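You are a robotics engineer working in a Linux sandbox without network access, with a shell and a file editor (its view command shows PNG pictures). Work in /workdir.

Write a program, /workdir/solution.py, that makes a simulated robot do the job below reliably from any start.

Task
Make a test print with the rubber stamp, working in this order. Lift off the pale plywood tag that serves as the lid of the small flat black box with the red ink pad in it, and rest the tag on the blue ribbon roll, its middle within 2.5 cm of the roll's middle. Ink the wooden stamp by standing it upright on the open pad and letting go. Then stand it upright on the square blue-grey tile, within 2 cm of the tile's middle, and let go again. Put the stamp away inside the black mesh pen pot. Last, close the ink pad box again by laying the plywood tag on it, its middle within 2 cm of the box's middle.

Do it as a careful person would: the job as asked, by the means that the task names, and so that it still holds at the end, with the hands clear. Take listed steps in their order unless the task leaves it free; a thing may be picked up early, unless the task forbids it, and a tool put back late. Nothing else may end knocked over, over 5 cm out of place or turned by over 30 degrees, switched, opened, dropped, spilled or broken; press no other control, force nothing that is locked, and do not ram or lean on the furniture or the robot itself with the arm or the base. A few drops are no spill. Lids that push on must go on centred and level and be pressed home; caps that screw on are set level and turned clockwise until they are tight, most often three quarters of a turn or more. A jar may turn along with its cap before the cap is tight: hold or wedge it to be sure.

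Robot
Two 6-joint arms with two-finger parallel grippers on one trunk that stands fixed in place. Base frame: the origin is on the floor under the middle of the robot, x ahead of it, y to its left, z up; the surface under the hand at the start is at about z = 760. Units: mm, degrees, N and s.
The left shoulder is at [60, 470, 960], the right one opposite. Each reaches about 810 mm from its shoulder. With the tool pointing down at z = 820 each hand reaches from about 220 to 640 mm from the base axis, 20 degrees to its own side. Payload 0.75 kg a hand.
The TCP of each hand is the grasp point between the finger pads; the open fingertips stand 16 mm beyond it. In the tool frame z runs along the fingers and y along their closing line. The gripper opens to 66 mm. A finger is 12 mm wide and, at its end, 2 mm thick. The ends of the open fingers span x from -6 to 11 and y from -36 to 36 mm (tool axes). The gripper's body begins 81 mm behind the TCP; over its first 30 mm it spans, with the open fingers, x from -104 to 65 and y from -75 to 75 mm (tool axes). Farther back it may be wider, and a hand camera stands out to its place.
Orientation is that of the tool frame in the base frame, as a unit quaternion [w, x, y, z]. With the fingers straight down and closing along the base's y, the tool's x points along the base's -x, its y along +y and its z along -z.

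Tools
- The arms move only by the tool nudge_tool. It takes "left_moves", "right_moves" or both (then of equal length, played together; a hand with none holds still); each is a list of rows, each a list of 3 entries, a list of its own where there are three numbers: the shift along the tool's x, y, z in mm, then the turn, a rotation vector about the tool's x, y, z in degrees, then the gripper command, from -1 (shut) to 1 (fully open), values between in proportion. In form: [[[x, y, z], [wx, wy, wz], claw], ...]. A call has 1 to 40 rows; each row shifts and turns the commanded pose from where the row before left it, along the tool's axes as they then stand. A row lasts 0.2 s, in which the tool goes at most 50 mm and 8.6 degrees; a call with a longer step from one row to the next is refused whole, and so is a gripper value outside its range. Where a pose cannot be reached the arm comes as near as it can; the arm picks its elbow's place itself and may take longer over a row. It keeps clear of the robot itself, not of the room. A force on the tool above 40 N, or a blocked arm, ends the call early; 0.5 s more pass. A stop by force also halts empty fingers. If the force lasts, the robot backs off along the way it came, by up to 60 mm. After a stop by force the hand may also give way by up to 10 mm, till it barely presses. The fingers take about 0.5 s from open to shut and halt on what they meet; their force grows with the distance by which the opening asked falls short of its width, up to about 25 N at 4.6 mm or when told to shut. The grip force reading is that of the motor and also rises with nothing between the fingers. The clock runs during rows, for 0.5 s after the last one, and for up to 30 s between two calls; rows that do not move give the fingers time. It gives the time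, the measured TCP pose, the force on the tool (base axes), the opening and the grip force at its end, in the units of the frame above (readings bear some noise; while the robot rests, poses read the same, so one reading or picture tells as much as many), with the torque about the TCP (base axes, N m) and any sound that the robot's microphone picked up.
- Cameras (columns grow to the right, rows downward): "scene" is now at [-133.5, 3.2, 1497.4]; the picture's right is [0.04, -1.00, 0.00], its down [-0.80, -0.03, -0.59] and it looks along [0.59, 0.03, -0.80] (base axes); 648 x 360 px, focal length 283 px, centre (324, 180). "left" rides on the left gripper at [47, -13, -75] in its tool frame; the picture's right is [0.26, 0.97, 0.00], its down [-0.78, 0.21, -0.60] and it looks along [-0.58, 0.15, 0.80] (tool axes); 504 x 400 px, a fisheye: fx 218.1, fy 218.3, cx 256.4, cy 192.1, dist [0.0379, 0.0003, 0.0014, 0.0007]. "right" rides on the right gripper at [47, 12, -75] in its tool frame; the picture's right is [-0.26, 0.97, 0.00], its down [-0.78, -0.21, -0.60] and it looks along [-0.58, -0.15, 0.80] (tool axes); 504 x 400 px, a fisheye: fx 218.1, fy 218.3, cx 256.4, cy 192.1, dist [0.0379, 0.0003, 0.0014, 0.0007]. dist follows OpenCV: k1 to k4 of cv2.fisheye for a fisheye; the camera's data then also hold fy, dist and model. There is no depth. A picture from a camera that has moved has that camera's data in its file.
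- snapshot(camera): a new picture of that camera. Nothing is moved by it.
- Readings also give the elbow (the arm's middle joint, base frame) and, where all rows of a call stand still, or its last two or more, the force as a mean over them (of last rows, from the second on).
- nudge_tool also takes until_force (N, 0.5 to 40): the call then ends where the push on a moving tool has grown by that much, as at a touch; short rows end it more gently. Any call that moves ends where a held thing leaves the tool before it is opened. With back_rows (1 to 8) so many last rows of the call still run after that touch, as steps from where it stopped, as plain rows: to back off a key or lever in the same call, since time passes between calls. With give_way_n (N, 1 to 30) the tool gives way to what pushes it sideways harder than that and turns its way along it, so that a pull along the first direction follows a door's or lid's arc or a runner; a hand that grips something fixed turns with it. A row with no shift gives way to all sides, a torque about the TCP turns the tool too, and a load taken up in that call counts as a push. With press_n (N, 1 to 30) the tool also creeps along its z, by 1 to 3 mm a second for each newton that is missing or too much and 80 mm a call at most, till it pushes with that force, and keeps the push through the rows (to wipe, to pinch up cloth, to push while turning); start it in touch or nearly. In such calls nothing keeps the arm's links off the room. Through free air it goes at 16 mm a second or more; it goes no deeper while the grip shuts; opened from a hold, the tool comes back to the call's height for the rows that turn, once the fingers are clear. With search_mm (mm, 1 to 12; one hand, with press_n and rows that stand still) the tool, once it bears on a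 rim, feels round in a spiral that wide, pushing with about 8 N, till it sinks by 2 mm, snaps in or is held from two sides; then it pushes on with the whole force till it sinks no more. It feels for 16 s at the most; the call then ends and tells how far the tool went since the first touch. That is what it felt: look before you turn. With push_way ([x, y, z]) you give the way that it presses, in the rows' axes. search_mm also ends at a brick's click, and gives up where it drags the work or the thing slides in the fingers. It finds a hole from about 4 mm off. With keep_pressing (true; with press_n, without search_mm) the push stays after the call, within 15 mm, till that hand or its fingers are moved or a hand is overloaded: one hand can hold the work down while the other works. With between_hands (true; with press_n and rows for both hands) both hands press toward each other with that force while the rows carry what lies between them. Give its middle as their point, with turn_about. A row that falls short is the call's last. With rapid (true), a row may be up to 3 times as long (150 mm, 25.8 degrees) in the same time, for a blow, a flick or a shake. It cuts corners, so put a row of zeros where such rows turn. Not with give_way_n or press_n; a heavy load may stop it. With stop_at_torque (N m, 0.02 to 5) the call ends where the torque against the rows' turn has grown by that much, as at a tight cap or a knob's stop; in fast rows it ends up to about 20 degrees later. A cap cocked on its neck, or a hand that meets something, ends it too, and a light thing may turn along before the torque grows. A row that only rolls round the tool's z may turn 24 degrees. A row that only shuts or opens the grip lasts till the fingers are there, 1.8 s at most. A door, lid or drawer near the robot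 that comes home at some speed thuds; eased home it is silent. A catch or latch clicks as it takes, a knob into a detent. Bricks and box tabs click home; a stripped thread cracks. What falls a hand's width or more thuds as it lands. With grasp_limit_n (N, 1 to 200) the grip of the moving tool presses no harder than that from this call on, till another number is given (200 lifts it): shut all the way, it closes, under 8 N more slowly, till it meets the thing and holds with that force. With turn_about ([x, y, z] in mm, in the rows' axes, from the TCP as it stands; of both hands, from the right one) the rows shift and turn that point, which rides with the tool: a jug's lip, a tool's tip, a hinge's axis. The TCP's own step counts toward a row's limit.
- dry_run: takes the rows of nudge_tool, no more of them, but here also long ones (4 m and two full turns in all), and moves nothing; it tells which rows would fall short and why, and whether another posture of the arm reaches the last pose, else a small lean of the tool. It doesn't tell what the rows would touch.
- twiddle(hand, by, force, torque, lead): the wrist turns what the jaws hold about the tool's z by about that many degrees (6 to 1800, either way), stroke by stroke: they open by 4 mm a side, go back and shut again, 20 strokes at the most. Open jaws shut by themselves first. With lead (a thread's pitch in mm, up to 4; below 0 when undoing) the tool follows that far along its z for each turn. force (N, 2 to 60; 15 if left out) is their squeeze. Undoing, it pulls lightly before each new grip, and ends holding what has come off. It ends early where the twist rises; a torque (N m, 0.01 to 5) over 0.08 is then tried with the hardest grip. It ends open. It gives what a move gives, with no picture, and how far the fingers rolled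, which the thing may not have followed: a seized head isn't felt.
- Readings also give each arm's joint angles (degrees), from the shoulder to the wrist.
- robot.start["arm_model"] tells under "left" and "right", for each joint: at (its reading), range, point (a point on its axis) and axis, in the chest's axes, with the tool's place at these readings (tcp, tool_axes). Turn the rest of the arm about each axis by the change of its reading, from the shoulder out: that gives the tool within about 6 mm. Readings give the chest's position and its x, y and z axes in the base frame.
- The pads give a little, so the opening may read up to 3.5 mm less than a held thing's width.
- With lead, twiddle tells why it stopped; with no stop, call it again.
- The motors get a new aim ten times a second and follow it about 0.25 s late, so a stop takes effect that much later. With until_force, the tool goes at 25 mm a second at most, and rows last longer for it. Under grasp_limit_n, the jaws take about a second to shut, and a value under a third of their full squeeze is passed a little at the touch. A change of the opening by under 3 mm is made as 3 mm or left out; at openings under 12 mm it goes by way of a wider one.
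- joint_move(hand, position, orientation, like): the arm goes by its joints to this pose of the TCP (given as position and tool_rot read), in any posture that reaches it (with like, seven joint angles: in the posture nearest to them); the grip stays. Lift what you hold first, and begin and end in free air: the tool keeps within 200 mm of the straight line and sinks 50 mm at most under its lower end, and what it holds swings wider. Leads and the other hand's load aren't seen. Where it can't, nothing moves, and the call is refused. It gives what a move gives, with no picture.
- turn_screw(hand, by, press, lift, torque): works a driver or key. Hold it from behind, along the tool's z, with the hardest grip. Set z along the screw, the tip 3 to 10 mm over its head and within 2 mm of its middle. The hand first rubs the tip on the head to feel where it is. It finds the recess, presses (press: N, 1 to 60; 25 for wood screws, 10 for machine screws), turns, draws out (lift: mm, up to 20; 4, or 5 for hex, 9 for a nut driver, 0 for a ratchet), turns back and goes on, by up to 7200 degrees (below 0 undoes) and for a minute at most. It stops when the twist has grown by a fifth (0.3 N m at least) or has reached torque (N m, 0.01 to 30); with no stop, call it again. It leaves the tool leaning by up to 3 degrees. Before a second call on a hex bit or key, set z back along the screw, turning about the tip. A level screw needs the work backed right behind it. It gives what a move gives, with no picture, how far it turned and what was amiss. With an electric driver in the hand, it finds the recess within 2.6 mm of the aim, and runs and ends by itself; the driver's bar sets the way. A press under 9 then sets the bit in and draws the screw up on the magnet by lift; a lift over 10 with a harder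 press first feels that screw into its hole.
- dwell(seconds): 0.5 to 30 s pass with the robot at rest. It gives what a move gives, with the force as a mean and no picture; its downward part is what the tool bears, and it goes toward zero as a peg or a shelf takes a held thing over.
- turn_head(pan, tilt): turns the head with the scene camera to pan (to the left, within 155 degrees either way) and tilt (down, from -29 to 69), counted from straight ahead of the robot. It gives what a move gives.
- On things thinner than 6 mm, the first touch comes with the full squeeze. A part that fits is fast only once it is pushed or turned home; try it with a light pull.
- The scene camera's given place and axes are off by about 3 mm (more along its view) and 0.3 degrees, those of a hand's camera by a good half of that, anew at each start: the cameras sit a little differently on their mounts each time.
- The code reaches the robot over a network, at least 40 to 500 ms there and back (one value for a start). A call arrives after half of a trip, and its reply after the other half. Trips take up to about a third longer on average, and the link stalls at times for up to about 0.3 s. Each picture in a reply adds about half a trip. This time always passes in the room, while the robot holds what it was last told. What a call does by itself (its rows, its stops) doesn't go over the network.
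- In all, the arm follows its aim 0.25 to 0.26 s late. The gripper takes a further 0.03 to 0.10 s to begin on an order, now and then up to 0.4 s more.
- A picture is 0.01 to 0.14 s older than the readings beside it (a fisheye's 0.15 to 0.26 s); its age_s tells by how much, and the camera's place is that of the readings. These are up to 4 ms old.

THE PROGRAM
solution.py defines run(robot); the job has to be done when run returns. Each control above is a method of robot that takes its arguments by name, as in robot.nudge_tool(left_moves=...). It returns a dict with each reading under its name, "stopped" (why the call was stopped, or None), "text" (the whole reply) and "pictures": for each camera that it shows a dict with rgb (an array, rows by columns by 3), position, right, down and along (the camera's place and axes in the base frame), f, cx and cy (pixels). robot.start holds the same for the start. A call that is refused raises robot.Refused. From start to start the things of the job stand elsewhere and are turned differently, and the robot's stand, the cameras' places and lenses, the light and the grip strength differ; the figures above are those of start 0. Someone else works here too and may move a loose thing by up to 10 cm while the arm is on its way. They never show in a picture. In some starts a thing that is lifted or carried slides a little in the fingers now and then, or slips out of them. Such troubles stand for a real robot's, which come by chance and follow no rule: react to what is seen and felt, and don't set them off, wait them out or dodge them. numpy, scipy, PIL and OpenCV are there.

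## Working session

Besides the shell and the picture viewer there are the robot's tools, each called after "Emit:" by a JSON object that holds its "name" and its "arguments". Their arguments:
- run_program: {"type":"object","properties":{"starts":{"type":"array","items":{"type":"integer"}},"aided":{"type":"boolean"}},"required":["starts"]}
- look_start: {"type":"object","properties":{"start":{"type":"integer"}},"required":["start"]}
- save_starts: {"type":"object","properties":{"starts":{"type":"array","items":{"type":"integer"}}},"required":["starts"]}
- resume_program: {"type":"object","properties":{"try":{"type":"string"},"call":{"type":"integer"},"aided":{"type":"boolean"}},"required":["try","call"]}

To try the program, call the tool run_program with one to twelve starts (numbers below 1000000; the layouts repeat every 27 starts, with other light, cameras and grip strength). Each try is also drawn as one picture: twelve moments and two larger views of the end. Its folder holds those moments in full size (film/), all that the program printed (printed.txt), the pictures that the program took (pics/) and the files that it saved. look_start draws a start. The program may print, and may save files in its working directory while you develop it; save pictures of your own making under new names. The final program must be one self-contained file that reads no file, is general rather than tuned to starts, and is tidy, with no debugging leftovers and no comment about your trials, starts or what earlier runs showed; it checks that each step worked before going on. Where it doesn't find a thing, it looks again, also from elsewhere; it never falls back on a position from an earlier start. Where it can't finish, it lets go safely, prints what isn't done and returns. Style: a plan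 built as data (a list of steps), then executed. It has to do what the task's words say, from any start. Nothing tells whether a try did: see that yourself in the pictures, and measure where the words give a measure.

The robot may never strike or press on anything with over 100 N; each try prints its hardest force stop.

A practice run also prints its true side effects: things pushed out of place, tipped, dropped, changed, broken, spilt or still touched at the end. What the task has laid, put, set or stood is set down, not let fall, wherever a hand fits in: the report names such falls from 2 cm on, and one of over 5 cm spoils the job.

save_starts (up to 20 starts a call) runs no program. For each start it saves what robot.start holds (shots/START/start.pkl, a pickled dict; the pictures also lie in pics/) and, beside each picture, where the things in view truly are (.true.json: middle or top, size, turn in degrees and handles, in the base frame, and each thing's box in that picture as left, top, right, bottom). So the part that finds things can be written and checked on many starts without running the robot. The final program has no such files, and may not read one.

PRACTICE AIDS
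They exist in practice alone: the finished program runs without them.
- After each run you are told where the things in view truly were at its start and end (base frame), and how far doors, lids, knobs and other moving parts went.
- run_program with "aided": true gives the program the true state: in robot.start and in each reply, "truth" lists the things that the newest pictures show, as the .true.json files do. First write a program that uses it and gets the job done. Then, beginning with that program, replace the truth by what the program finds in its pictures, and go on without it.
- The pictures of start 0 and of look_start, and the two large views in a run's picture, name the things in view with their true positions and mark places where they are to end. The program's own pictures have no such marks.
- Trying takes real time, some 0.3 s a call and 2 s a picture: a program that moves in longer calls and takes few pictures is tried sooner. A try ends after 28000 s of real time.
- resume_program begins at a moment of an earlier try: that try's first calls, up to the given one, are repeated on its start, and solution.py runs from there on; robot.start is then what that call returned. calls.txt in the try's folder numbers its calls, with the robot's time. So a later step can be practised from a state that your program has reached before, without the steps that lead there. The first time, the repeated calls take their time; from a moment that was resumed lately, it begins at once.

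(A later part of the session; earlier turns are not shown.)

```bash
cd /workdir && sed -n 950,1360p solution.py
```

```text
    spots = [np.array([x, y, TABLE_Z]) for x in range(nearest, 530, 25)
             for y in range(-250, 251, 25)]
    taken = [apply(pose, other.skin)[:, :2] for other, pose in bench.others(thing).items()]
    around, scene = lathe((10, 0), (25, 0), (38, 0), (50, 0), sides=16), bench.scene
    clutter = np.max([scene.colours[name] for name in ("wood", "blue", "red", "dark")], axis=0)
    spots = [spot for spot in spots
             if all(size(points - spot[:2]).min() > 50 for points in taken)
             and scene.sample(clutter, scene.project(spot + around)[None]).mean() < 0.06]
    return sorted(spots, key=lambda spot: max(size(spot - arm.shoulder) for arm in bench.arms))


def snag_risk(bench, thing, tools):
    """The cost of fingertips near the ribbon's loose end, by which they may pull the roll over."""
    if ROLL not in bench.poses:
        return 0.0
    tips = np.vstack(fingers(FINGER_TIP[:1], HANDLING[thing].width))
    tools = inverse(bench.poses[ROLL]) @ tools
    tips = tips @ np.swapaxes(tools[:, :3, :3], 1, 2) + tools[:, None, :3, 3]
    return np.maximum(5 - RIBBON_END.distance(tips).min(1), 0) ** 2 / 2


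def effort(bench, arm, thing, tools, rise, least_height):
    """How hard it is for the arm to work at these tool poses; infinite where it can't."""
    clear = ((lowest(finger_solids(HANDLING[thing].opening), tools) > least_height)
             & (lowest(HOUSING, tools) > 12) & (lean_of(tools) < 53))
    for barred in arm.barred:
        clear &= np.linalg.norm((tools - barred) * (40, 40, 40, 1), axis=(1, 2)) > 22
    crowding = np.maximum(STAND_CLEAR_X - (tools @ shift(-90 * Z))[:, 0, 3], 0) ** 2 / 200
    strain = (arm.strain(tools) + arm.strain(raised(tools, rise))) / 2
    return np.where(clear, strain + crowding + snag_risk(bench, thing, tools), np.inf)


def fits(bench, thing, pose, grasp, held=False, onto=None, room=3.0):
    """Whether the hand has room at the thing, and doesn't dig into what the thing rests on.

    A thing that is held, to be put onto another or on the table, needs room itself.
    """
    tool, handling, others = pose @ grasp, HANDLING[thing], bench.others(thing)
    under = [other for other, at in others.items() if other in SUPPORTS
             and other.distance(apply(inverse(at) @ pose, thing.skin)).min() < 3]
    beside = [other for other in others if other not in under and other is not onto]
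    load = (thing, pose) if held else None
    return (bench.clearance(beside, tool, handling.opening, load) > room
            and all(bench.clearance(under, tool, gap) > room - 4.6
                    for gap in (handling.opening, handling.width)))


def arm_moves(bench, arm, thing, source, onto, places):
    """The moves that are within this arm's reach, the easiest first."""
    grasps = ([(arm.grasp, 0)] if source is None
              else POT_GRASPS if onto is POT else HANDLING[thing].grasps)
    grasps, costs = map(np.array, zip(*grasps))
    starts = arm.pose[None] if source is None else source @ grasps
    if source is not None:
        costs = costs + effort(bench, arm, thing, starts, 50, 0.3)
    usable = np.isfinite(costs) & ((onto is not POT) | (lean_of(grasps) < POT_LEAN))
    if not usable.any():
        return
    grasps, costs, starts = grasps[usable], costs[usable], starts[usable]
    goals, extras = map(np.array, zip(*places))
    frame = bench.poses[onto] if onto else np.eye(4)
    ends = (frame @ goals[:, None] @ grasps).reshape(-1, 4, 4)
    spins = arm.joints(ends)[:, 5].reshape(len(goals), -1) - arm.joints(starts)[:, 5]
    efforts = effort(bench, arm, thing, ends, 105 if onto is POT else 50, -4.5)
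    totals = efforts.reshape(spins.shape) + costs + extras[:, None] + np.abs(spins) / 200
    takes = functools.lru_cache(maxsize=None)(
        lambda column: source is None or fits(bench, thing, source, grasps[column]))
    order = np.argsort(totals, None)[:np.isfinite(totals).sum()]
    for row, column in zip(*np.unravel_index(order, totals.shape)):
        if takes(column):
            tools = starts[column], ends[row * len(grasps) + column]
            yield Move(arm, thing, grasps[column], onto, goals[row], tools, totals[row, column])


def best_move(bench, thing, source, onto, places):
    """The easiest move from the source pose (None if the thing is held) to one of the places."""
    frame, found = bench.poses[onto] if onto else np.eye(4), []
    for arm in bench.arms if source is not None else [bench.holder(thing)]:
        moves = itertools.islice(arm_moves(bench, arm, thing, source, onto, places), 400)
        fitting = (move for move in moves
                   if fits(bench, thing, frame @ move.berth, move.grasp, held=True, onto=onto))
        found += itertools.islice(fitting, 1)
    return min(found, key=lambda move: move.cost, default=None)


def table_moves(bench, thing):
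    """Moves that put the thing on the bare table. A lying one needs room for a slanting hand."""
    arm = bench.holder(thing)
    now = arm.pose @ inverse(arm.grasp) if arm else bench.poses[thing]
    for spot in free_spots(bench, thing, 380 if lean_of(now) > 45 else 280)[:30]:
        move = best_move(bench, thing, None if arm else now, None, table_berths(thing, spot, now))
        if move:
            yield move


def plan_move(bench, thing, onto):
    """The next move toward the goal: straight there, or to the table for a fresh grasp."""
    source, places = bench.poses.get(thing), berths(thing, onto)
    direct = best_move(bench, thing, source, onto, places)
    if direct:
        return direct
    relays = []
    for first in itertools.islice(table_moves(bench, thing), 10):
        rest = thing.settled(first.berth, 0)
        second = best_move(bench, thing, rest, onto, places)
        if not second and source is not None and lean_of(source) > 45:    # at least get it upright
            second = best_move(bench, thing, rest, None, table_berths(thing, rest[:3, 3], rest))
        if second:
            relays.append((first.cost + second.cost + 20 * (second.onto is None), first))
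    return min(relays, key=lambda relay: relay[0])[1] if relays else None


def choose_move(bench, thing, onto):
    """Plan afresh till the robot confirms that the arm reaches both ends of the move."""
    for _ in range(15):
        move = plan_move(bench, thing, onto)
        if move is None:
            break
        beyond = [tool for tool in move.tools[bool(move.arm.load):] if not move.arm.gets_to(tool)]
        if not beyond:
            return move
        move.arm.barred += beyond
    return None


# -------------------------------------------------------------- making a move

LOW_ROAD, HIGH_ROAD = 48, POT.height + 22    # over flat clutter, and over anything


def underside(arm, tool):
    """The height over the table of the lowest point of the hand or its load."""
    height = lowest(finger_solids(round(arm.gap)) + HOUSING, tool)
    return min(height, lowest(arm.load.solids, tool @ inverse(arm.grasp))) if arm.load else height


def is_roomy(bench, arm, tool, road=LOW_ROAD):
    load = arm.load and (arm.load, tool @ inverse(arm.grasp))
    return underside(arm, tool) > road and bench.clearance(bench.poses, tool, arm.gap, load) > 27


def travel(bench, arm, end):
    """Go up as far as the way calls for, across, and down to the pose. Loads are kept low."""
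    for other in bench.arms:
        if other is not arm and end is not arm.parking:
            park(bench, other)
    start = twisted(arm.aim, arm.error)
    road = np.clip(underside(arm, end) - 10, LOW_ROAD, HIGH_ROAD) if arm.load else HIGH_ROAD
    for height in np.arange(min(start[2, 3], end[2, 3]), 1080, 12):
        via = [raised(pose, max(height - pose[2, 3], 0)) for pose in (start, end)]
        if all(is_roomy(bench, arm, tool, road) for tool in [via[0], *arm.line(*via)]):
            break
    arm.follow([*via, end])


def is_parked(arm):
    return size((arm.pose - arm.parking)[:3, 3]) < 50


def park(bench, arm):
    if not is_parked(arm):
        travel(bench, arm, arm.parking)


def vantage(bench, arm, focus, hover):
    """A pose near the hovering one from which the load hides little of the focus."""
    def worth(offset):
        tool = shift(offset) @ hover
        marks = visible_marks(arm.view(tool), focus, bench.poses[focus],
                              screens_of(bench.poses, but=focus), margin=6)
        seen = sum(len(points) for _, points, _ in marks)
        return (min(seen, 100) - 0.25 * size(offset) - 3 * arm.strain(tool)
                - 100 * (not is_roomy(bench, arm, raised(tool, 10))))

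    return shift(max([np.zeros(3), *lathe((35, 0), (70, 0), sides=8)], key=worth)) @ hover


def pick(bench, move):
    """Close the fingers on the thing, steering by the hand camera, and lift it."""
    arm, thing, handling = move.arm, move.thing, HANDLING[move.thing]

    def target():
        return bench.poses[thing] @ move.grasp

    arm.opening = handling.opening
    travel(bench, arm, raised(target(), 30) @ shift(0, 0, -50))
    bench.look(arm, thing)
    if not fits(bench, thing, bench.poses[thing], move.grasp, room=0):
        raise Setback(f"the hand has no room at the {thing.name}")
    for _ in range(4):
        if arm.lower(raised(target(), 20), within=14) > -10:
            bench.look(arm, thing)
        grazes_table = lowest(finger_solids(handling.opening), target()) < 2
        blocked = arm.lower(target(), beyond=2.5 * grazes_table) > 1
        bench.look(arm, thing)
        aside = np.abs((inverse(target()) @ arm.pose)[:2, 3])
        height = (arm.pose - target())[2, 3]
        placed = (aside < handling.leeway[:2]).all() and height > -handling.leeway[2]
        if placed and height < (2.7 if grazes_table else 1.7):
            break
        if blocked or not placed:
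            arm.rise(55)
    else:
        raise arm.bar(target(), f"the fingers don't get to the {thing.name}")
    arm.grip(0)
    if not -6 < arm.gap - handling.width < 0.8:
        raise arm.bar(target(), f"the fingers missed the {thing.name}")
    arm.load, arm.grasp = thing, move.grasp
    bench.forget(thing)
    arm.rise(55)


def place(bench, move):
    """Set the held thing down, steering by the hand camera, and see where it has come to rest."""
    arm, thing, onto = move.arm, move.thing, move.onto

    def target():
        tool = (bench.poses[onto] if onto else np.eye(4)) @ move.berth @ arm.grasp
        if onto is POT:
            return shift(apply(bench.poses[POT], POT.height * Z) - apply(tool, THROAT)) @ tool
        return tool

    def inspect():
        bench.look(arm, onto)
        if (size(twist_between(move.grasp, arm.grasp)[3:]) > 15
                or (onto is POT and lean_of(arm.grasp) > POT_LEAN + 3)):
            raise Setback(f"the {thing.name} has turned in the fingers")
        if not fits(bench, thing, target() @ inverse(arm.grasp), arm.grasp,
                    held=True, onto=onto, room=0):
            raise Setback(f"there is no room to put the {thing.name} down")

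    entry = POT.height - move.berth[2, 3] if onto is POT else 0
    hover = raised(target(), entry + 50)
    travel(bench, arm, vantage(bench, arm, onto, hover) if onto else hover)
    inspect()
    arm.follow([raised(target(), entry + 50)])
    if thing is STAMP:
        arm.lower(raised(target(), entry + 15), within=14)
        inspect()
    if onto is POT:
        arm.lower(raised(target(), 20), within=14)
        bench.look(arm, onto)
        if arm.lower(target()) > 12:
            raise Setback("the stamp doesn't go down into the pot")
    else:
        # On the roll the tag is held by its overhang, so it is not pressed down there.
        beyond = 0 if onto is ROLL else 8 if thing is TAG else 2.5
        if not -7 < arm.lower(target(), beyond=beyond) < 9:
            raise Setback(f"the {thing.name} doesn't come to bear where it should")
    release(bench, arm, onto)
    bench.look(arm, thing)


def release(bench, arm, onto):
    """Open the fingers, no wider than there is room for, and draw them up."""
    thing, arm.load = arm.load, None
    level = POT_FLOOR if onto is POT else onto.height if onto else 0
    bench.poses[thing] = thing.settled(arm.pose @ inverse(arm.grasp), level)
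    bench.fallen.discard(thing)
    arm.grip(HANDLING[thing].width + (4 if onto is POT else 7 if thing is TAG else 14))
    if onto is POT and arm.gap < arm.opening - 1.5:    # wedged, the fingers would lift the pot
        arm.grip(arm.gap - 3)
    arm.rise(75)


def set_aside(bench, arm):
    """Put what the hand holds on a bare part of the table."""
    move = arm.load and next(table_moves(bench, arm.load), None)
    if move:
        place(bench, move)


def set_down(bench, arm):
    """Put what the hand holds straight down, however it sits in the fingers."""
    if arm.load:
        arm.lower(raised(arm.pose, -underside(arm, arm.pose)), beyond=2.5)
        release(bench, arm, None)


def withdraw(bench):
    """Leave both hands empty and out of the way."""
    for arm, action in itertools.product(bench.arms, (set_aside, park, set_down, park)):
        with contextlib.suppress(Setback):
            action(bench, arm)


# ------------------------------------------------------------- looking around

HEAD_POSES = [(0, 52), (0, 62), (-25, 54), (25, 54)]    # pan, tilt
LOOKOUTS = [(350, -250), (550, -250), (550, -20), (350, 0), (550, 200), (350, 250)]


def peer(bench, spot):
    """A picture of a spot on the table, taken by the nearer hand."""
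    spot = np.r_[spot, TABLE_Z]
    arm = min(bench.arms, key=lambda arm: size(spot - arm.shoulder))
    bearing = np.degrees(np.arctan2(*(spot - arm.shoulder)[1::-1]))
    travel(bench, arm, shift(spot) @ turn(Z, bearing) @ shift(-120, 0, 190) @ DOWN)
    return arm.snap()


def outlooks(bench):
    """Pictures of the table: the usual one first, then from elsewhere."""
    for arm in bench.arms:
        if bench.fallen - bench.seen and not is_parked(arm):
            yield arm.snap()
        park(bench, arm)
    for head in HEAD_POSES:
        yield bench.snap(head)
    for spot in LOOKOUTS:
        yield peer(bench, spot)


def survey(bench, step):
    """Look at the table till what the step needs is found."""
    views = outlooks(bench)
    while step.missing(bench):
        view = next(views, None)
        if view is None:
            names = " and the ".join(thing.name for thing in step.missing(bench))
            raise Setback(f"can't find the {names}")
        bench.note(view, [thing for thing in THINGS
                          if thing not in bench.seen and not bench.holder(thing)
                          and (thing in step.missing(bench) or not view.close)])


# -------------------------------------------------------------------- the job

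@dataclass
class Step:
    text: str
    thing: Thing
    onto: Thing
    within: float            # how far from the middle of its support the thing may be seen
    lasting: bool = False    # whether it still has to hold at the end

    def holds(self, bench):
        if self.thing not in bench.seen or self.onto not in bench.poses:
            return False
        pose = inverse(bench.poses[self.onto]) @ bench.poses[self.thing]
        stands = lean_of(pose) < 10 and self.thing not in bench.fallen
        return size(pose[:2, 3]) < self.within and (stands or self.onto is POT)

    def missing(self, bench):
        """The things that have to be found before anything can be done about this step."""
        return [] if self.holds(bench) else [thing for thing in (self.thing, self.onto)
                                             if thing not in bench.seen and not bench.holder(thing)]


PLAN = [
    Step("lift the tag off the box and rest it on the ribbon roll", TAG, ROLL, 17),
    Step("ink the stamp by standing it on the pad", STAMP, BOX, 14),
    Step("stand the stamp on the tile", STAMP, TILE, 14),
    Step("put the stamp into the pen pot", STAMP, POT, 30, lasting=True),
    Step("close the box with the tag", TAG, BOX, 13, lasting=True),
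]
ROUNDS = 10    # moves and setbacks allowed for one step


def advance(bench, step):
    """Make one move toward the step's end."""
    bench.seen.clear()
    move = choose_move(bench, step.thing, step.onto)
    if move is None:
        bench.unbar()
        for thing in (step.thing, step.onto):
            if thing in bench.poses:
                bench.note(peer(bench, bench.poses[thing][:2, 3]), [thing])
        raise Setback(f"no hand can take the {step.thing.name} to the {step.onto.name}")
    if not move.arm.load:
        pick(bench, move)
    place(bench, move)


def carry_out(bench, step):
    """Work on the step till it is seen to hold. Tells whether it does."""
    bench.unbar()
    for rounds_left in range(ROUNDS, -1, -1):
        try:
            for arm in bench.arms:
                if not arm.load and arm.opening < KNOB_WIDTH:    # after a miss or a slip
                    arm.grip(np.clip(arm.gap + 8, KNOB_WIDTH, FULL_GAP))
            survey(bench, step)
            if step.holds(bench):
                return True
            if rounds_left:
                advance(bench, step)
        except Setback as setback:
            print(f"Setback: {setback}")
            if isinstance(setback, Slip):
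                bench.fallen.add(setback.thing)
    return False


def run(robot):
    bench, undone = Bench(robot), list(PLAN)
    try:
        for arm in bench.arms:
            with contextlib.suppress(Setback):
                arm.follow([arm.parking])
            arm.calibrate()
        while undone and carry_out(bench, undone[0]):
            print("Done:", undone.pop(0).text)
        if not undone:
            bench.seen.clear()
            undone = [step for step in PLAN if step.lasting and not carry_out(bench, step)]
    finally:
        withdraw(bench)
        for step in undone:
            print("Not done:", step.text)
```

Emit:
{"name": "run_program", "arguments": {"starts": [400,401,402,403,404,405,406,407,408,409,410,411], "aided": false}}

```text
start 400: the program ran to its end; ended at 287 s after 269 calls; force stops 0; side effects: none; picture: runs/030_start400/film.png
truly, at the start (base frame, mm): plywood gift tag middle [430.0, -50.0, 776.0], turned 0.0 degrees; ribbon roll middle [259.0, -30.0, 772.0], turned -26.0 degrees; rubber stamp middle [345.0, -117.0, 792.0], turned -90.0 degrees; ink pad middle [430.0, -50.0, 767.0], turned 0.0 degrees; drip tile middle [355.0, -252.0, 763.0], turned -103.0 degrees; pen pot middle [415.0, 78.0, 809.0], turned -49.0 degrees; ribbon end middle [286.0, -24.0, 773.0], its own corners [[285.0, -43.0, 760.0], [282.0, -6.0, 760.0], [282.0, -6.0, 785.0], [285.0, -43.0, 785.0]], 18% lying open; sponge middle [545.0, -380.0, 776.0]; ribbon offcut middle [576.0, -298.0, 761.0], its own corners [[560.0, -288.0, 762.0], [566.0, -308.0, 762.0], [590.0, -303.0, 761.0], [588.0, -295.0, 761.0]], 100% lying open; ribbon flower middle [618.0, 144.0, 775.0], turned -90.0 degrees; flower heart middle [526.0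, 379.0, 766.0], turned -7.0 degrees; flower heart middle [566.0, 348.0, 766.0], turned 0.0 degrees; ribbon petal middle [675.0, 61.0, 762.0], its own corners [[674.0, 73.0, 761.0], [667.0, 56.0, 762.0], [678.0, 53.0, 761.0], [684.0, 66.0, 761.0]], 100% lying open
truly, at the end (base frame, mm): plywood gift tag middle [428.0, -50.0, 776.0], turned 2.0 degrees; ribbon roll middle [259.0, -30.0, 772.0], turned -26.0 degrees; rubber stamp middle [414.0, 82.0, 796.0], turned -133.0 degrees; ink pad middle [429.0, -51.0, 767.0], turned 1.0 degrees; drip tile middle [356.0, -251.0, 763.0], turned -103.0 degrees; pen pot middle [413.0, 79.0, 809.0], turned -50.0 degrees; sponge middle [545.0, -380.0, 776.0]; flower heart middle [526.0, 379.0, 766.0], turned -7.0 degrees; finished flower middle [621.0, 535.0, 868.0], turned -90.0 degrees; glued petal middle [636.0, 535.0, 967.0], its own corners [[633.0, 527.0, 959.0], [639.0, 527.0, 979.0], [638.0, 543.0, 979.0], [633.0, 543.0, 959.0]], 38% lying open; flower heart middle [566.0, 348.0, 766.0], turned 0.0 degrees; ribbon offcut middle [576.0, -298.0, 761.0], its own corners [[560.0, -288.0, 762.0], [566.0, -308.0, 762.0], [590.0, -303.0, 761.0], [588.0, -295.0, 761.0]], 100% lying open; hot glue stick middle [658.0, -395.0, 767.0], turned 0.0 degrees; hot glue stick middle [672.0, -395.0, 767.0], turned 0.0 degrees; glue gun plug middle [570.0, -700.0, 803.0], turned -90.0 degrees; ribbon end middle [286.0, -24.0, 773.0], its own corners [[285.0, -43.0, 760.0], [282.0, -6.0, 760.0], [282.0, -6.0, 785.0], [285.0, -43.0, 785.0]], 18% lying open
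truly, parts that move: lamp head turns from 0 (shut) to 55 (open) degrees: 0 at the start, 0 to 0 on the way, 0 at the end
Done: lift the tag off the box and rest it on the ribbon roll
Done: ink the stamp by standing it on the pad
Done: stand the stamp on the tile
Done: put the stamp into the pen pot
Done: close the box with the tag

start 401: the program ran to its end; ended at 275 s after 273 calls; force stops 0; side effects: none; picture: runs/030_start401/film.png
truly, at the start (base frame, mm): plywood gift tag middle [430.0, -50.0, 776.0], turned 0.0 degrees; ribbon roll middle [332.0, -81.0, 772.0], turned 148.0 degrees; rubber stamp middle [250.0, -186.0, 792.0], turned -90.0 degrees; ink pad middle [430.0, -50.0, 767.0], turned 0.0 degrees; drip tile middle [465.0, -234.0, 763.0], turned 81.0 degrees; pen pot middle [417.0, 64.0, 809.0], turned 164.0 degrees; ribbon end middle [304.0, -84.0, 773.0], its own corners [[307.0, -65.0, 760.0], [307.0, -102.0, 760.0], [307.0, -102.0, 785.0], [307.0, -65.0, 785.0]], 17% lying open; sponge middle [545.0, -380.0, 776.0]; ribbon offcut middle [576.0, -299.0, 761.0], its own corners [[560.0, -289.0, 762.0], [565.0, -308.0, 762.0], [590.0, -303.0, 761.0], [588.0, -295.0, 761.0]], 100% lying open
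truly, at the end (base frame, mm): plywood gift tag middle [427.0, -53.0, 776.0], turned 2.0 degrees; ribbon roll middle [332.0, -81.0, 772.0], turned 148.0 degrees; rubber stamp middle [417.0, 71.0, 796.0], turned -179.0 degrees; ink pad middle [428.0, -54.0, 767.0], turned 2.0 degrees; drip tile middle [465.0, -234.0, 763.0], turned 81.0 degrees; pen pot middle [415.0, 66.0, 809.0], turned 164.0 degrees; flower heart middle [526.0, 379.0, 766.0], turned -7.0 degrees; sponge middle [545.0, -380.0, 776.0]; finished flower middle [621.0, 535.0, 868.0], turned -90.0 degrees; glued petal middle [636.0, 535.0, 967.0], its own corners [[633.0, 527.0, 959.0], [639.0, 527.0, 979.0], [638.0, 543.0, 979.0], [633.0, 543.0, 959.0]], 38% lying open; flower heart middle [566.0, 348.0, 766.0], turned 0.0 degrees; ribbon end middle [304.0, -84.0, 773.0], its own corners [[307.0, -65.0, 760.0], [306.0, -102.0, 760.0], [307.0, -102.0, 785.0], [307.0, -65.0, 785.0]], 17% lying open; hot glue stick middle [658.0, -395.0, 767.0], turned 0.0 degrees; hot glue stick middle [672.0, -395.0, 767.0], turned 0.0 degrees; glue gun plug middle [570.0, -700.0, 803.0], turned -90.0 degrees; glue stick tray middle [680.0, -395.0, 768.0], turned -90.0 degrees
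Done: lift the tag off the box and rest it on the ribbon roll
Done: ink the stamp by standing it on the pad
Done: stand the stamp on the tile
Done: put the stamp into the pen pot
Done: close the box with the tag

start 402: the program ran to its end; ended at 296 s after 278 calls; force stops 0; side effects: none; picture: runs/030_start402/film.png
truly, at the start (base frame, mm): plywood gift tag middle [430.0, 0.0, 776.0], turned 0.0 degrees; ribbon roll middle [282.0, -29.0, 772.0], turned -158.0 degrees; rubber stamp middle [381.0, -211.0, 792.0], turned -90.0 degrees; ink pad middle [430.0, 0.0, 767.0], turned 0.0 degrees; drip tile middle [463.0, -221.0, 763.0], turned 6.0 degrees; pen pot middle [356.0, 272.0, 809.0], turned -12.0 degrees; ribbon end middle [268.0, -53.0, 773.0], its own corners [[255.0, -40.0, 760.0], [284.0, -62.0, 760.0], [285.0, -62.0, 785.0], [255.0, -40.0, 785.0]], 17% lying open; sponge middle [545.0, -330.0, 776.0]; ribbon offcut middle [576.0, -249.0, 761.0], its own corners [[560.0, -239.0, 762.0], [565.0, -258.0, 762.0], [590.0, -253.0, 761.0], [588.0, -245.0, 761.0]], 100% lying open; ribbon flower middle [618.0, 194.0, 775.0], turned -90.0 degrees; hot glue stick middle [658.0, -345.0, 767.0], turned 0.0 degrees; flower heart middle [526.0, 429.0, 766.0], turned -7.0 degrees; flower heart middle [566.0, 398.0, 766.0], turned 0.0 degrees; hot glue stick middle [672.0, -345.0, 767.0], turned 0.0 degrees; ribbon petal middle [675.0, 111.0, 762.0], its own corners [[674.0, 123.0, 761.0], [667.0, 105.0, 762.0], [679.0, 103.0, 761.0], [684.0, 116.0, 761.0]], 100% lying open; glue stick tray middle [680.0, -345.0, 768.0], turned -90.0 degrees
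truly, at the end (base frame, mm): plywood gift tag middle [430.0, 4.0, 776.0], turned -2.0 degrees; ribbon roll middle [282.0, -29.0, 772.0], turned -158.0 degrees; rubber stamp middle [352.0, 272.0, 796.0], turned 23.0 degrees; ink pad middle [429.0, 2.0, 767.0], turned -1.0 degrees; drip tile middle [463.0, -221.0, 763.0], turned 6.0 degrees; pen pot middle [354.0, 274.0, 809.0], turned -11.0 degrees; flower heart middle [526.0, 429.0, 766.0], turned -7.0 degrees; sponge middle [545.0, -330.0, 776.0]; flower heart middle [566.0, 398.0, 766.0], turned 0.0 degrees; ribbon end middle [268.0, -53.0, 773.0], its own corners [[255.0, -40.0, 760.0], [285.0, -62.0, 760.0], [285.0, -62.0, 785.0], [255.0, -40.0, 785.0]], 17% lying open; hot glue stick middle [658.0, -345.0, 767.0], turned 0.0 degrees; hot glue stick middle [672.0, -345.0, 767.0], turned 0.0 degrees
truly, parts that move: lamp head turns from 0 (shut) to 55 (open) degrees: 0 at the start, 0 to 0 on the way, 0 at the end
Done: lift the tag off the box and rest it on the ribbon roll
Done: ink the stamp by standing it on the pad
Done: stand the stamp on the tile
Done: put the stamp into the pen pot
Done: close the box with the tag

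start 403: the program ran to its end; ended at 322 s after 269 calls; force stops 0; side effects: none; picture: runs/030_start403/film.png
truly, at the start (base frame, mm): plywood gift tag middle [430.0, 50.0, 776.0], turned 0.0 degrees; ribbon roll middle [363.0, 137.0, 772.0], turned 162.0 degrees; rubber stamp middle [301.0, -54.0, 792.0], turned -90.0 degrees; ink pad middle [430.0, 50.0, 767.0], turned 0.0 degrees; drip tile middle [461.0, -152.0, 763.0], turned -146.0 degrees; pen pot middle [423.0, 259.0, 809.0], turned -136.0 degrees; ribbon end middle [337.0, 127.0, 773.0], its own corners [[335.0, 146.0, 760.0], [344.0, 110.0, 760.0], [344.0, 110.0, 785.0], [335.0, 146.0, 785.0]], 17% lying open; ribbon flower middle [618.0, 244.0, 775.0], turned -90.0 degrees; flower heart middle [526.0, 479.0, 766.0], turned -7.0 degrees; flower heart middle [566.0, 448.0, 766.0], turned 0.0 degrees; ribbon petal middle [675.0, 161.0, 762.0], its own corners [[674.0, 173.0, 761.0], [667.0, 156.0, 762.0], [678.0, 153.0, 761.0], [684.0, 166.0, 761.0]], 100% lying open; lamp head middle [762.0, 337.0, 1133.0], turned to 0.0 degrees (shut 0.0, open 55.0); ribbon petal middle [697.0, 165.0, 762.0], its own corners [[684.0, 171.0, 760.0], [695.0, 155.0, 762.0], [708.0, 159.0, 766.0], [695.0, 178.0, 763.0]], 100% lying open
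truly, at the end (base frame, mm): plywood gift tag middle [429.0, 54.0, 776.0], turned -2.0 degrees; ribbon roll middle [363.0, 137.0, 772.0], turned 162.0 degrees; rubber stamp middle [419.0, 259.0, 796.0], turned 29.0 degrees; ink pad middle [429.0, 56.0, 767.0], turned -2.0 degrees; drip tile middle [461.0, -153.0, 763.0], turned -145.0 degrees; pen pot middle [421.0, 260.0, 809.0], turned -136.0 degrees; flower heart middle [526.0, 479.0, 766.0], turned -7.0 degrees; sponge middle [545.0, -280.0, 776.0]; flower heart middle [566.0, 448.0, 766.0], turned 0.0 degrees; ribbon end middle [337.0, 127.0, 773.0], its own corners [[335.0, 146.0, 760.0], [344.0, 110.0, 760.0], [344.0, 110.0, 785.0], [335.0, 146.0, 785.0]], 18% lying open; finished flower middle [621.0, 635.0, 868.0], turned -90.0 degrees; ribbon flower middle [618.0, 244.0, 775.0], turned -90.0 degrees
truly, parts that move: lamp head turns from 0 (shut) to 55 (open) degrees: 0 at the start, 0 to 0 on the way, 0 at the end
Done: lift the tag off the box and rest it on the ribbon roll
Done: ink the stamp by standing it on the pad
Done: stand the stamp on the tile
Done: put the stamp into the pen pot
Done: close the box with the tag

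start 404: the program ran to its end; ended at 229 s after 230 calls; force stops 0; side effects: none; picture: runs/030_start404/film.png
truly, at the start (base frame, mm): plywood gift tag middle [430.0, 50.0, 776.0], turned 0.0 degrees; ribbon roll middle [299.0, 70.0, 772.0], turned 23.0 degrees; rubber stamp middle [278.0, -62.0, 792.0], turned -90.0 degrees; ink pad middle [430.0, 50.0, 767.0], turned 0.0 degrees; drip tile middle [419.0, -71.0, 763.0], turned -67.0 degrees; pen pot middle [407.0, 165.0, 809.0], turned -12.0 degrees; ribbon end middle [312.0, 94.0, 773.0], its own corners [[326.0, 81.0, 760.0], [296.0, 103.0, 760.0], [296.0, 103.0, 785.0], [326.0, 81.0, 785.0]], 17% lying open; sponge middle [545.0, -280.0, 776.0]; ribbon offcut middle [576.0, -198.0, 761.0], its own corners [[560.0, -188.0, 762.0], [566.0, -208.0, 762.0], [590.0, -203.0, 761.0], [588.0, -195.0, 761.0]], 100% lying open; ribbon flower middle [618.0, 244.0, 775.0], turned -90.0 degrees; flower heart middle [526.0, 479.0, 766.0], turned -7.0 degrees
truly, at the end (base frame, mm): plywood gift tag middle [430.0, 54.0, 776.0], turned -1.0 degrees; ribbon roll middle [299.0, 70.0, 772.0], turned 23.0 degrees; rubber stamp middle [418.0, 162.0, 796.0], turned 6.0 degrees; ink pad middle [429.0, 54.0, 767.0], turned -2.0 degrees; drip tile middle [419.0, -71.0, 763.0], turned -67.0 degrees; pen pot middle [417.0, 159.0, 809.0], turned -16.0 degrees; flower heart middle [526.0, 479.0, 766.0], turned -7.0 degrees; flower heart middle [566.0, 448.0, 766.0], turned 0.0 degrees; sponge middle [545.0, -280.0, 776.0]; ribbon end middle [313.0, 94.0, 773.0], its own corners [[326.0, 81.0, 760.0], [296.0, 103.0, 760.0], [296.0, 103.0, 785.0], [326.0, 81.0, 785.0]], 17% lying open; glue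 gun plug middle [570.0, -600.0, 803.0], turned -90.0 degrees; finished flower middle [621.0, 635.0, 868.0], turned -90.0 degrees; ribbon flower middle [618.0, 244.0, 775.0], turned -90.0 degrees; hot glue stick middle [658.0, -295.0, 767.0], turned 0.0 degrees
truly, parts that move: lamp head turns from 0 (shut) to 55 (open) degrees: 0 at the start, 0 to 0 on the way, 0 at the end
Done: lift the tag off the box and rest it on the ribbon roll
Done: ink the stamp by standing it on the pad
Done: stand the stamp on the tile
Done: put the stamp into the pen pot
Done: close the box with the tag

start 405: the program ran to its end; ended at 375 s after 295 calls; force stops 0; side effects: none; picture: runs/030_start405/film.png
truly, at the start (base frame, mm): plywood gift tag middle [430.0, -100.0, 776.0], turned 0.0 degrees; ribbon roll middle [288.0, 43.0, 772.0], turned 159.0 degrees; rubber stamp middle [397.0, -252.0, 792.0], turned -90.0 degrees; ink pad middle [430.0, -100.0, 767.0], turned 0.0 degrees; drip tile middle [493.0, -249.0, 763.0], turned -180.0 degrees; pen pot middle [300.0, 149.0, 809.0], turned -162.0 degrees; ribbon end middle [261.0, 35.0, 773.0], its own corners [[261.0, 53.0, 760.0], [267.0, 17.0, 760.0], [268.0, 17.0, 785.0], [261.0, 53.0, 785.0]], 18% lying open; flower heart middle [526.0, 329.0, 766.0], turned -7.0 degrees; ribbon flower middle [618.0, 94.0, 775.0], turned -90.0 degrees
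truly, at the end (base frame, mm): plywood gift tag middle [428.0, -106.0, 776.0], turned 5.0 degrees; ribbon roll middle [288.0, 43.0, 772.0], turned 159.0 degrees; rubber stamp middle [296.0, 150.0, 796.0], turned 26.0 degrees; ink pad middle [429.0, -106.0, 767.0], turned 4.0 degrees; drip tile middle [494.0, -249.0, 763.0], turned -180.0 degrees; pen pot middle [300.0, 150.0, 809.0], turned -161.0 degrees; glued petal middle [589.0, 488.0, 954.0], its own corners [[596.0, 496.0, 949.0], [581.0, 498.0, 963.0], [579.0, 481.0, 962.0], [595.0, 479.0, 949.0]], 82% lying open; glued petal middle [597.0, 485.0, 965.0], its own corners [[600.0, 493.0, 958.0], [593.0, 493.0, 977.0], [593.0, 477.0, 977.0], [600.0, 477.0, 958.0]], 44% lying open; glued petal middle [601.0, 461.0, 954.0], its own corners [[598.0, 471.0, 948.0], [589.0, 459.0, 963.0], [603.0, 449.0, 963.0], [612.0, 463.0, 950.0]], 84% lying open; glued petal middle [605.0, 511.0, 954.0], its own corners [[615.0, 508.0, 949.0], [608.0, 523.0, 962.0], [593.0, 516.0, 962.0], [600.0, 501.0, 949.0]], 83% lying open; sponge middle [545.0, -430.0, 776.0]; glued petal middle [626.0, 459.0, 955.0], its own corners [[616.0, 462.0, 950.0], [621.0, 447.0, 964.0], [637.0, 453.0, 965.0], [632.0, 468.0, 951.0]], 81% lying open; flower heart middle [526.0, 329.0, 766.0], turned -7.0 degrees; finished flower middle [621.0, 485.0, 868.0], turned -90.0 degrees; glued petal middle [636.0, 485.0, 967.0], its own corners [[633.0, 477.0, 959.0], [639.0, 477.0, 979.0], [638.0, 493.0, 979.0], [633.0, 493.0, 959.0]], 38% lying open; glued petal middle [645.0, 481.0, 956.0], its own corners [[637.0, 474.0, 950.0], [652.0, 472.0, 965.0], [654.0, 488.0, 966.0], [640.0, 490.0, 950.0]], 78% lying open
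Setback: the tag slipped out of the fingers
Done: lift the tag off the box and rest it on the ribbon roll
Done: ink the stamp by standing it on the pad
Done: stand the stamp on the tile
Done: put the stamp into the pen pot
Done: close the box with the tag

start 406: the program ran to its end; ended at 304 s after 267 calls; force stops 0; side effects: none; picture: runs/030_start406/film.png
truly, at the start (base frame, mm): plywood gift tag middle [430.0, -50.0, 776.0], turned 0.0 degrees; ribbon roll middle [260.0, 37.0, 772.0], turned -167.0 degrees; rubber stamp middle [273.0, -156.0, 792.0], turned -90.0 degrees; ink pad middle [430.0, -50.0, 767.0], turned 0.0 degrees; drip tile middle [410.0, -278.0, 763.0], turned 90.0 degrees; pen pot middle [422.0, 104.0, 809.0], turned -2.0 degrees; ribbon end middle [242.0, 15.0, 773.0], its own corners [[232.0, 31.0, 760.0], [257.0, 4.0, 760.0], [257.0, 4.0, 785.0], [232.0, 31.0, 785.0]], 18% lying open
truly, at the end (base frame, mm): plywood gift tag middle [429.0, -51.0, 776.0], turned 2.0 degrees; ribbon roll middle [260.0, 37.0, 772.0], turned -167.0 degrees; rubber stamp middle [418.0, 104.0, 796.0], turned -178.0 degrees; ink pad middle [430.0, -52.0, 767.0], turned 1.0 degrees; drip tile middle [410.0, -278.0, 763.0], turned 90.0 degrees; pen pot middle [421.0, 104.0, 809.0], turned -2.0 degrees; flower heart middle [526.0, 379.0, 766.0], turned -7.0 degrees; sponge middle [545.0, -380.0, 776.0]; finished flower middle [621.0, 535.0, 868.0], turned -90.0 degrees; glued petal middle [636.0, 535.0, 967.0], its own corners [[633.0, 527.0, 959.0], [639.0, 527.0, 979.0], [638.0, 543.0, 979.0], [633.0, 543.0, 959.0]], 38% lying open; flower heart middle [566.0, 348.0, 766.0], turned 0.0 degrees; hot glue stick middle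 [658.0, -395.0, 767.0], turned 0.0 degrees; hot glue stick middle [672.0, -395.0, 767.0], turned 0.0 degrees; glue stick tray middle [680.0, -395.0, 768.0], turned -90.0 degrees
Done: lift the tag off the box and rest it on the ribbon roll
Done: ink the stamp by standing it on the pad
Done: stand the stamp on the tile
Done: put the stamp into the pen pot
Done: close the box with the tag

start 407: the program ran to its end; ended at 319 s after 275 calls; force stops 0; side effects: none; picture: runs/030_start407/film.png
truly, at the start (base frame, mm): plywood gift tag middle [430.0, -50.0, 776.0], turned 0.0 degrees; ribbon roll middle [292.0, -52.0, 772.0], turned -92.0 degrees; rubber stamp middle [378.0, -117.0, 792.0], turned -90.0 degrees; ink pad middle [430.0, -50.0, 767.0], turned 0.0 degrees; drip tile middle [558.0, -222.0, 763.0], turned 142.0 degrees; pen pot middle [376.0, 104.0, 809.0], turned -48.0 degrees; ribbon end middle [309.0, -74.0, 773.0], its own corners [[291.0, -81.0, 760.0], [323.0, -63.0, 760.0], [323.0, -62.0, 785.0], [291.0, -81.0, 785.0]], 15% lying open; sponge middle [545.0, -380.0, 776.0]; ribbon offcut middle [576.0, -299.0, 761.0], its own corners [[560.0, -289.0, 762.0], [565.0, -308.0, 762.0], [590.0, -303.0, 761.0], [588.0, -295.0, 761.0]], 100% lying open
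truly, at the end (base frame, mm): plywood gift tag middle [427.0, -52.0, 776.0], turned 2.0 degrees; ribbon roll middle [292.0, -52.0, 772.0], turned -92.0 degrees; rubber stamp middle [375.0, 107.0, 796.0], turned 178.0 degrees; ink pad middle [428.0, -52.0, 767.0], turned 1.0 degrees; drip tile middle [558.0, -222.0, 763.0], turned 142.0 degrees; pen pot middle [375.0, 106.0, 809.0], turned -48.0 degrees; flower heart middle [526.0, 379.0, 766.0], turned -7.0 degrees; sponge middle [545.0, -380.0, 776.0]; finished flower middle [621.0, 535.0, 868.0], turned -90.0 degrees; flower heart middle [566.0, 348.0, 766.0], turned 0.0 degrees; ribbon offcut middle [576.0, -299.0, 761.0], its own corners [[560.0, -289.0, 762.0], [565.0, -308.0, 762.0], [590.0, -303.0, 761.0], [588.0, -295.0, 761.0]], 100% lying open; ribbon end middle [309.0, -74.0, 773.0], its own corners [[291.0, -81.0, 760.0], [323.0, -63.0, 760.0], [323.0, -62.0, 785.0], [291.0, -81.0, 785.0]], 17% lying open; hot glue stick middle [658.0, -395.0, 767.0], turned 0.0 degrees; hot glue stick middle [672.0, -395.0, 767.0], turned 0.0 degrees
truly, parts that move: lamp head turns from 0 (shut) to 55 (open) degrees: 0 at the start, 0 to 0 on the way, 0 at the end
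Done: lift the tag off the box and rest it on the ribbon roll
Done: ink the stamp by standing it on the pad
Done: stand the stamp on the tile
Done: put the stamp into the pen pot
Done: close the box with the tag

start 408: the program ran to its end; ended at 272 s after 269 calls; force stops 0; side effects: none; picture: runs/030_start408/film.png
truly, at the start (base frame, mm): plywood gift tag middle [430.0, -50.0, 776.0], turned 0.0 degrees; ribbon roll middle [337.0, -67.0, 772.0], turned 5.0 degrees; rubber stamp middle [257.0, -195.0, 792.0], turned -90.0 degrees; ink pad middle [430.0, -50.0, 767.0], turned 0.0 degrees; drip tile middle [565.0, -217.0, 763.0], turned 76.0 degrees; pen pot middle [423.0, 138.0, 809.0], turned -68.0 degrees; ribbon end middle [357.0, -48.0, 773.0], its own corners [[366.0, -65.0, 760.0], [345.0, -35.0, 760.0], [344.0, -35.0, 785.0], [366.0, -65.0, 785.0]], 17% lying open; sponge middle [545.0, -380.0, 776.0]; ribbon offcut middle [576.0, -298.0, 761.0], its own corners [[560.0, -288.0, 762.0], [566.0, -308.0, 762.0], [590.0, -303.0, 761.0], [588.0, -295.0, 761.0]], 100% lying open
truly, at the end (base frame, mm): plywood gift tag middle [428.0, -55.0, 776.0], turned 1.0 degrees; ribbon roll middle [337.0, -67.0, 772.0], turned 5.0 degrees; rubber stamp middle [419.0, 143.0, 796.0], turned -112.0 degrees; ink pad middle [428.0, -54.0, 767.0], turned 2.0 degrees; drip tile middle [565.0, -217.0, 763.0], turned 76.0 degrees; pen pot middle [423.0, 139.0, 809.0], turned -67.0 degrees; flower heart middle [526.0, 379.0, 766.0], turned -7.0 degrees; sponge middle [545.0, -380.0, 776.0]; finished flower middle [621.0, 535.0, 868.0], turned -90.0 degrees; flower heart middle [566.0, 348.0, 766.0], turned 0.0 degrees; ribbon offcut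 middle [576.0, -298.0, 761.0], its own corners [[560.0, -288.0, 762.0], [566.0, -308.0, 762.0], [590.0, -303.0, 761.0], [588.0, -295.0, 761.0]], 100% lying open; ribbon offcut middle [611.0, 444.0, 761.0], its own corners [[614.0, 461.0, 762.0], [602.0, 453.0, 762.0], [610.0, 429.0, 761.0], [615.0, 432.0, 761.0]], 100% lying open; ribbon end middle [357.0, -48.0, 773.0], its own corners [[366.0, -65.0, 760.0], [345.0, -35.0, 760.0], [344.0, -35.0, 785.0], [366.0, -65.0, 785.0]], 17% lying open; hot glue stick middle [658.0, -395.0, 767.0], turned 0.0 degrees
Done: lift the tag off the box and rest it on the ribbon roll
Done: ink the stamp by standing it on the pad
Done: stand the stamp on the tile
Done: put the stamp into the pen pot
Done: close the box with the tag

start 409: the program ran to its end; ended at 347 s after 271 calls; force stops 0; side effects: none; picture: runs/030_start409/film.png
truly, at the start (base frame, mm): plywood gift tag middle [430.0, 0.0, 776.0], turned 0.0 degrees; ribbon roll middle [269.0, 128.0, 772.0], turned -149.0 degrees; rubber stamp middle [274.0, -156.0, 792.0], turned -90.0 degrees; ink pad middle [430.0, 0.0, 767.0], turned 0.0 degrees; drip tile middle [411.0, -110.0, 763.0], turned 109.0 degrees; pen pot middle [453.0, 97.0, 809.0], turned -27.0 degrees; ribbon end middle [259.0, 102.0, 773.0], its own corners [[244.0, 113.0, 760.0], [277.0, 96.0, 760.0], [277.0, 96.0, 785.0], [244.0, 113.0, 785.0]], 18% lying open; sponge middle [545.0, -330.0, 776.0]; ribbon offcut middle [576.0, -249.0, 761.0], its own corners [[560.0, -239.0, 762.0], [565.0, -258.0, 762.0], [590.0, -253.0, 761.0], [588.0, -245.0, 761.0]], 100% lying open
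truly, at the end (base frame, mm): plywood gift tag middle [432.0, 4.0, 776.0], turned 0.0 degrees; ribbon roll middle [269.0, 128.0, 772.0], turned -149.0 degrees; rubber stamp middle [449.0, 99.0, 796.0], turned -124.0 degrees; ink pad middle [429.0, 3.0, 767.0], turned -1.0 degrees; drip tile middle [412.0, -109.0, 763.0], turned 109.0 degrees; pen pot middle [452.0, 100.0, 809.0], turned -27.0 degrees; flower heart middle [526.0, 429.0, 766.0], turned -7.0 degrees; sponge middle [545.0, -330.0, 776.0]; flower heart middle [566.0, 398.0, 766.0], turned 0.0 degrees; ribbon end middle [259.0, 102.0, 773.0], its own corners [[244.0, 113.0, 760.0], [277.0, 96.0, 760.0], [277.0, 96.0, 785.0], [244.0, 113.0, 785.0]], 18% lying open; glued petal middle [636.0, 585.0, 967.0], its own corners [[633.0, 577.0, 959.0], [639.0, 577.0, 979.0], [638.0, 593.0, 979.0], [633.0, 593.0, 959.0]], 38% lying open; hot glue stick middle [658.0, -345.0, 767.0], turned 0.0 degrees; hot glue stick middle [672.0, -345.0, 767.0], turned 0.0 degrees
Done: lift the tag off the box and rest it on the ribbon roll
Done: ink the stamp by standing it on the pad
Done: stand the stamp on the tile
Done: put the stamp into the pen pot
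Done: close the box with the tag

start 410: the program ran to its end; ended at 286 s after 291 calls; force stops 0; side effects: none; picture: runs/030_start410/film.png
truly, at the start (base frame, mm): plywood gift tag middle [430.0, -150.0, 776.0], turned 0.0 degrees; ribbon roll middle [274.0, -11.0, 772.0], turned -101.0 degrees; rubber stamp middle [301.0, -210.0, 792.0], turned -90.0 degrees; ink pad middle [430.0, -150.0, 767.0], turned 0.0 degrees; drip tile middle [579.0, -249.0, 763.0], turned -108.0 degrees; pen pot middle [386.0, 112.0, 809.0], turned 170.0 degrees; ribbon end middle [287.0, -36.0, 773.0], its own corners [[268.0, -40.0, 760.0], [303.0, -27.0, 760.0], [303.0, -27.0, 785.0], [268.0, -40.0, 785.0]], 16% lying open; sponge middle [545.0, -480.0, 776.0]; ribbon offcut middle [576.0, -398.0, 761.0], its own corners [[560.0, -388.0, 762.0], [566.0, -408.0, 762.0], [590.0, -403.0, 761.0], [588.0, -395.0, 761.0]], 100% lying open; flower heart middle [526.0, 279.0, 766.0], turned -7.0 degrees
truly, at the end (base frame, mm): plywood gift tag middle [427.0, -153.0, 776.0], turned -1.0 degrees; ribbon roll middle [274.0, -11.0, 772.0], turned -101.0 degrees; rubber stamp middle [383.0, 113.0, 796.0], turned -139.0 degrees; ink pad middle [428.0, -152.0, 767.0], turned -1.0 degrees; drip tile middle [578.0, -249.0, 763.0], turned -108.0 degrees; pen pot middle [385.0, 114.0, 809.0], turned 170.0 degrees; glued petal middle [597.0, 435.0, 965.0], its own corners [[600.0, 443.0, 958.0], [593.0, 443.0, 977.0], [593.0, 427.0, 977.0], [600.0, 427.0, 958.0]], 44% lying open; glued petal middle [605.0, 461.0, 954.0], its own corners [[615.0, 458.0, 949.0], [608.0, 473.0, 962.0], [593.0, 466.0, 962.0], [600.0, 451.0, 949.0]], 83% lying open; finished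 flower middle [621.0, 435.0, 868.0], turned -90.0 degrees; glued petal middle [636.0, 435.0, 967.0], its own corners [[633.0, 427.0, 959.0], [639.0, 427.0, 979.0], [638.0, 443.0, 979.0], [633.0, 443.0, 959.0]], 38% lying open; sponge middle [545.0, -480.0, 776.0]; flower heart middle [526.0, 279.0, 766.0], turned -7.0 degrees; ribbon offcut middle [576.0, -398.0, 761.0], its own corners [[560.0, -388.0, 762.0], [566.0, -408.0, 762.0], [590.0, -403.0, 761.0], [588.0, -395.0, 761.0]], 100% lying open; flower heart middle [566.0, 248.0, 766.0], turned 0.0 degrees; ribbon end middle [287.0, -36.0, 773.0], its own corners [[268.0, -40.0, 760.0], [303.0, -27.0, 760.0], [303.0, -27.0, 785.0], [268.0, -40.0, 785.0]], 16% lying open; hot glue stick middle [658.0, -495.0, 767.0], turned 0.0 degrees
Done: lift the tag off the box and rest it on the ribbon roll
Done: ink the stamp by standing it on the pad
Done: stand the stamp on the tile
Done: put the stamp into the pen pot
Done: close the box with the tag

start 411: the program ran to its end; ended at 280 s after 271 calls; force stops 0; side effects: none; picture: runs/030_start411/film.png
truly, at the start (base frame, mm): plywood gift tag middle [430.0, -50.0, 776.0], turned 0.0 degrees; ribbon roll middle [277.0, 105.0, 772.0], turned 130.0 degrees; rubber stamp middle [333.0, -138.0, 792.0], turned -90.0 degrees; ink pad middle [430.0, -50.0, 767.0], turned 0.0 degrees; drip tile middle [451.0, -133.0, 763.0], turned -178.0 degrees; pen pot middle [435.0, 227.0, 809.0], turned 127.0 degrees; ribbon end middle [250.0, 111.0, 773.0], its own corners [[258.0, 127.0, 760.0], [246.0, 92.0, 760.0], [247.0, 92.0, 785.0], [258.0, 127.0, 785.0]], 18% lying open; ribbon offcut middle [576.0, -299.0, 761.0], its own corners [[560.0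, -289.0, 762.0], [565.0, -308.0, 762.0], [590.0, -303.0, 761.0], [588.0, -295.0, 761.0]], 100% lying open; ribbon flower middle [618.0, 144.0, 775.0], turned -90.0 degrees; flower heart middle [526.0, 379.0, 766.0], turned -7.0 degrees; sponge middle [545.0, -380.0, 776.0]; flower heart middle [566.0, 348.0, 766.0], turned 0.0 degrees
truly, at the end (base frame, mm): plywood gift tag middle [431.0, -55.0, 776.0], turned 2.0 degrees; ribbon roll middle [277.0, 105.0, 772.0], turned 130.0 degrees; rubber stamp middle [432.0, 226.0, 796.0], turned -150.0 degrees; ink pad middle [429.0, -54.0, 767.0], turned 2.0 degrees; drip tile middle [452.0, -133.0, 763.0], turned -178.0 degrees; pen pot middle [435.0, 227.0, 809.0], turned 127.0 degrees; flower heart middle [526.0, 379.0, 766.0], turned -7.0 degrees; sponge middle [545.0, -380.0, 776.0]; finished flower middle [621.0, 535.0, 868.0], turned -90.0 degrees; flower heart middle [566.0, 348.0, 766.0], turned 0.0 degrees; ribbon offcut middle [576.0, -299.0, 761.0], its own corners [[560.0, -289.0, 762.0], [565.0, -308.0, 762.0], [590.0, -303.0, 761.0], [588.0, -295.0, 761.0]], 100% lying open; hot glue stick middle [658.0, -395.0, 767.0], turned 0.0 degrees; hot glue stick middle [672.0, -395.0, 767.0], turned 0.0 degrees; glue gun plug middle [570.0, -700.0, 803.0], turned -90.0 degrees; glue stick tray middle [680.0, -395.0, 768.0], turned -90.0 degrees
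truly, parts that move: lamp head turns from 0 (shut) to 55 (open) degrees: 0 at the start, 0 to 0 on the way, 0 at the end
Done: lift the tag off the box and rest it on the ribbon roll
Done: ink the stamp by standing it on the pad
Done: stand the stamp on the tile
Done: put the stamp into the pen pot
Done: close the box with the tag
```

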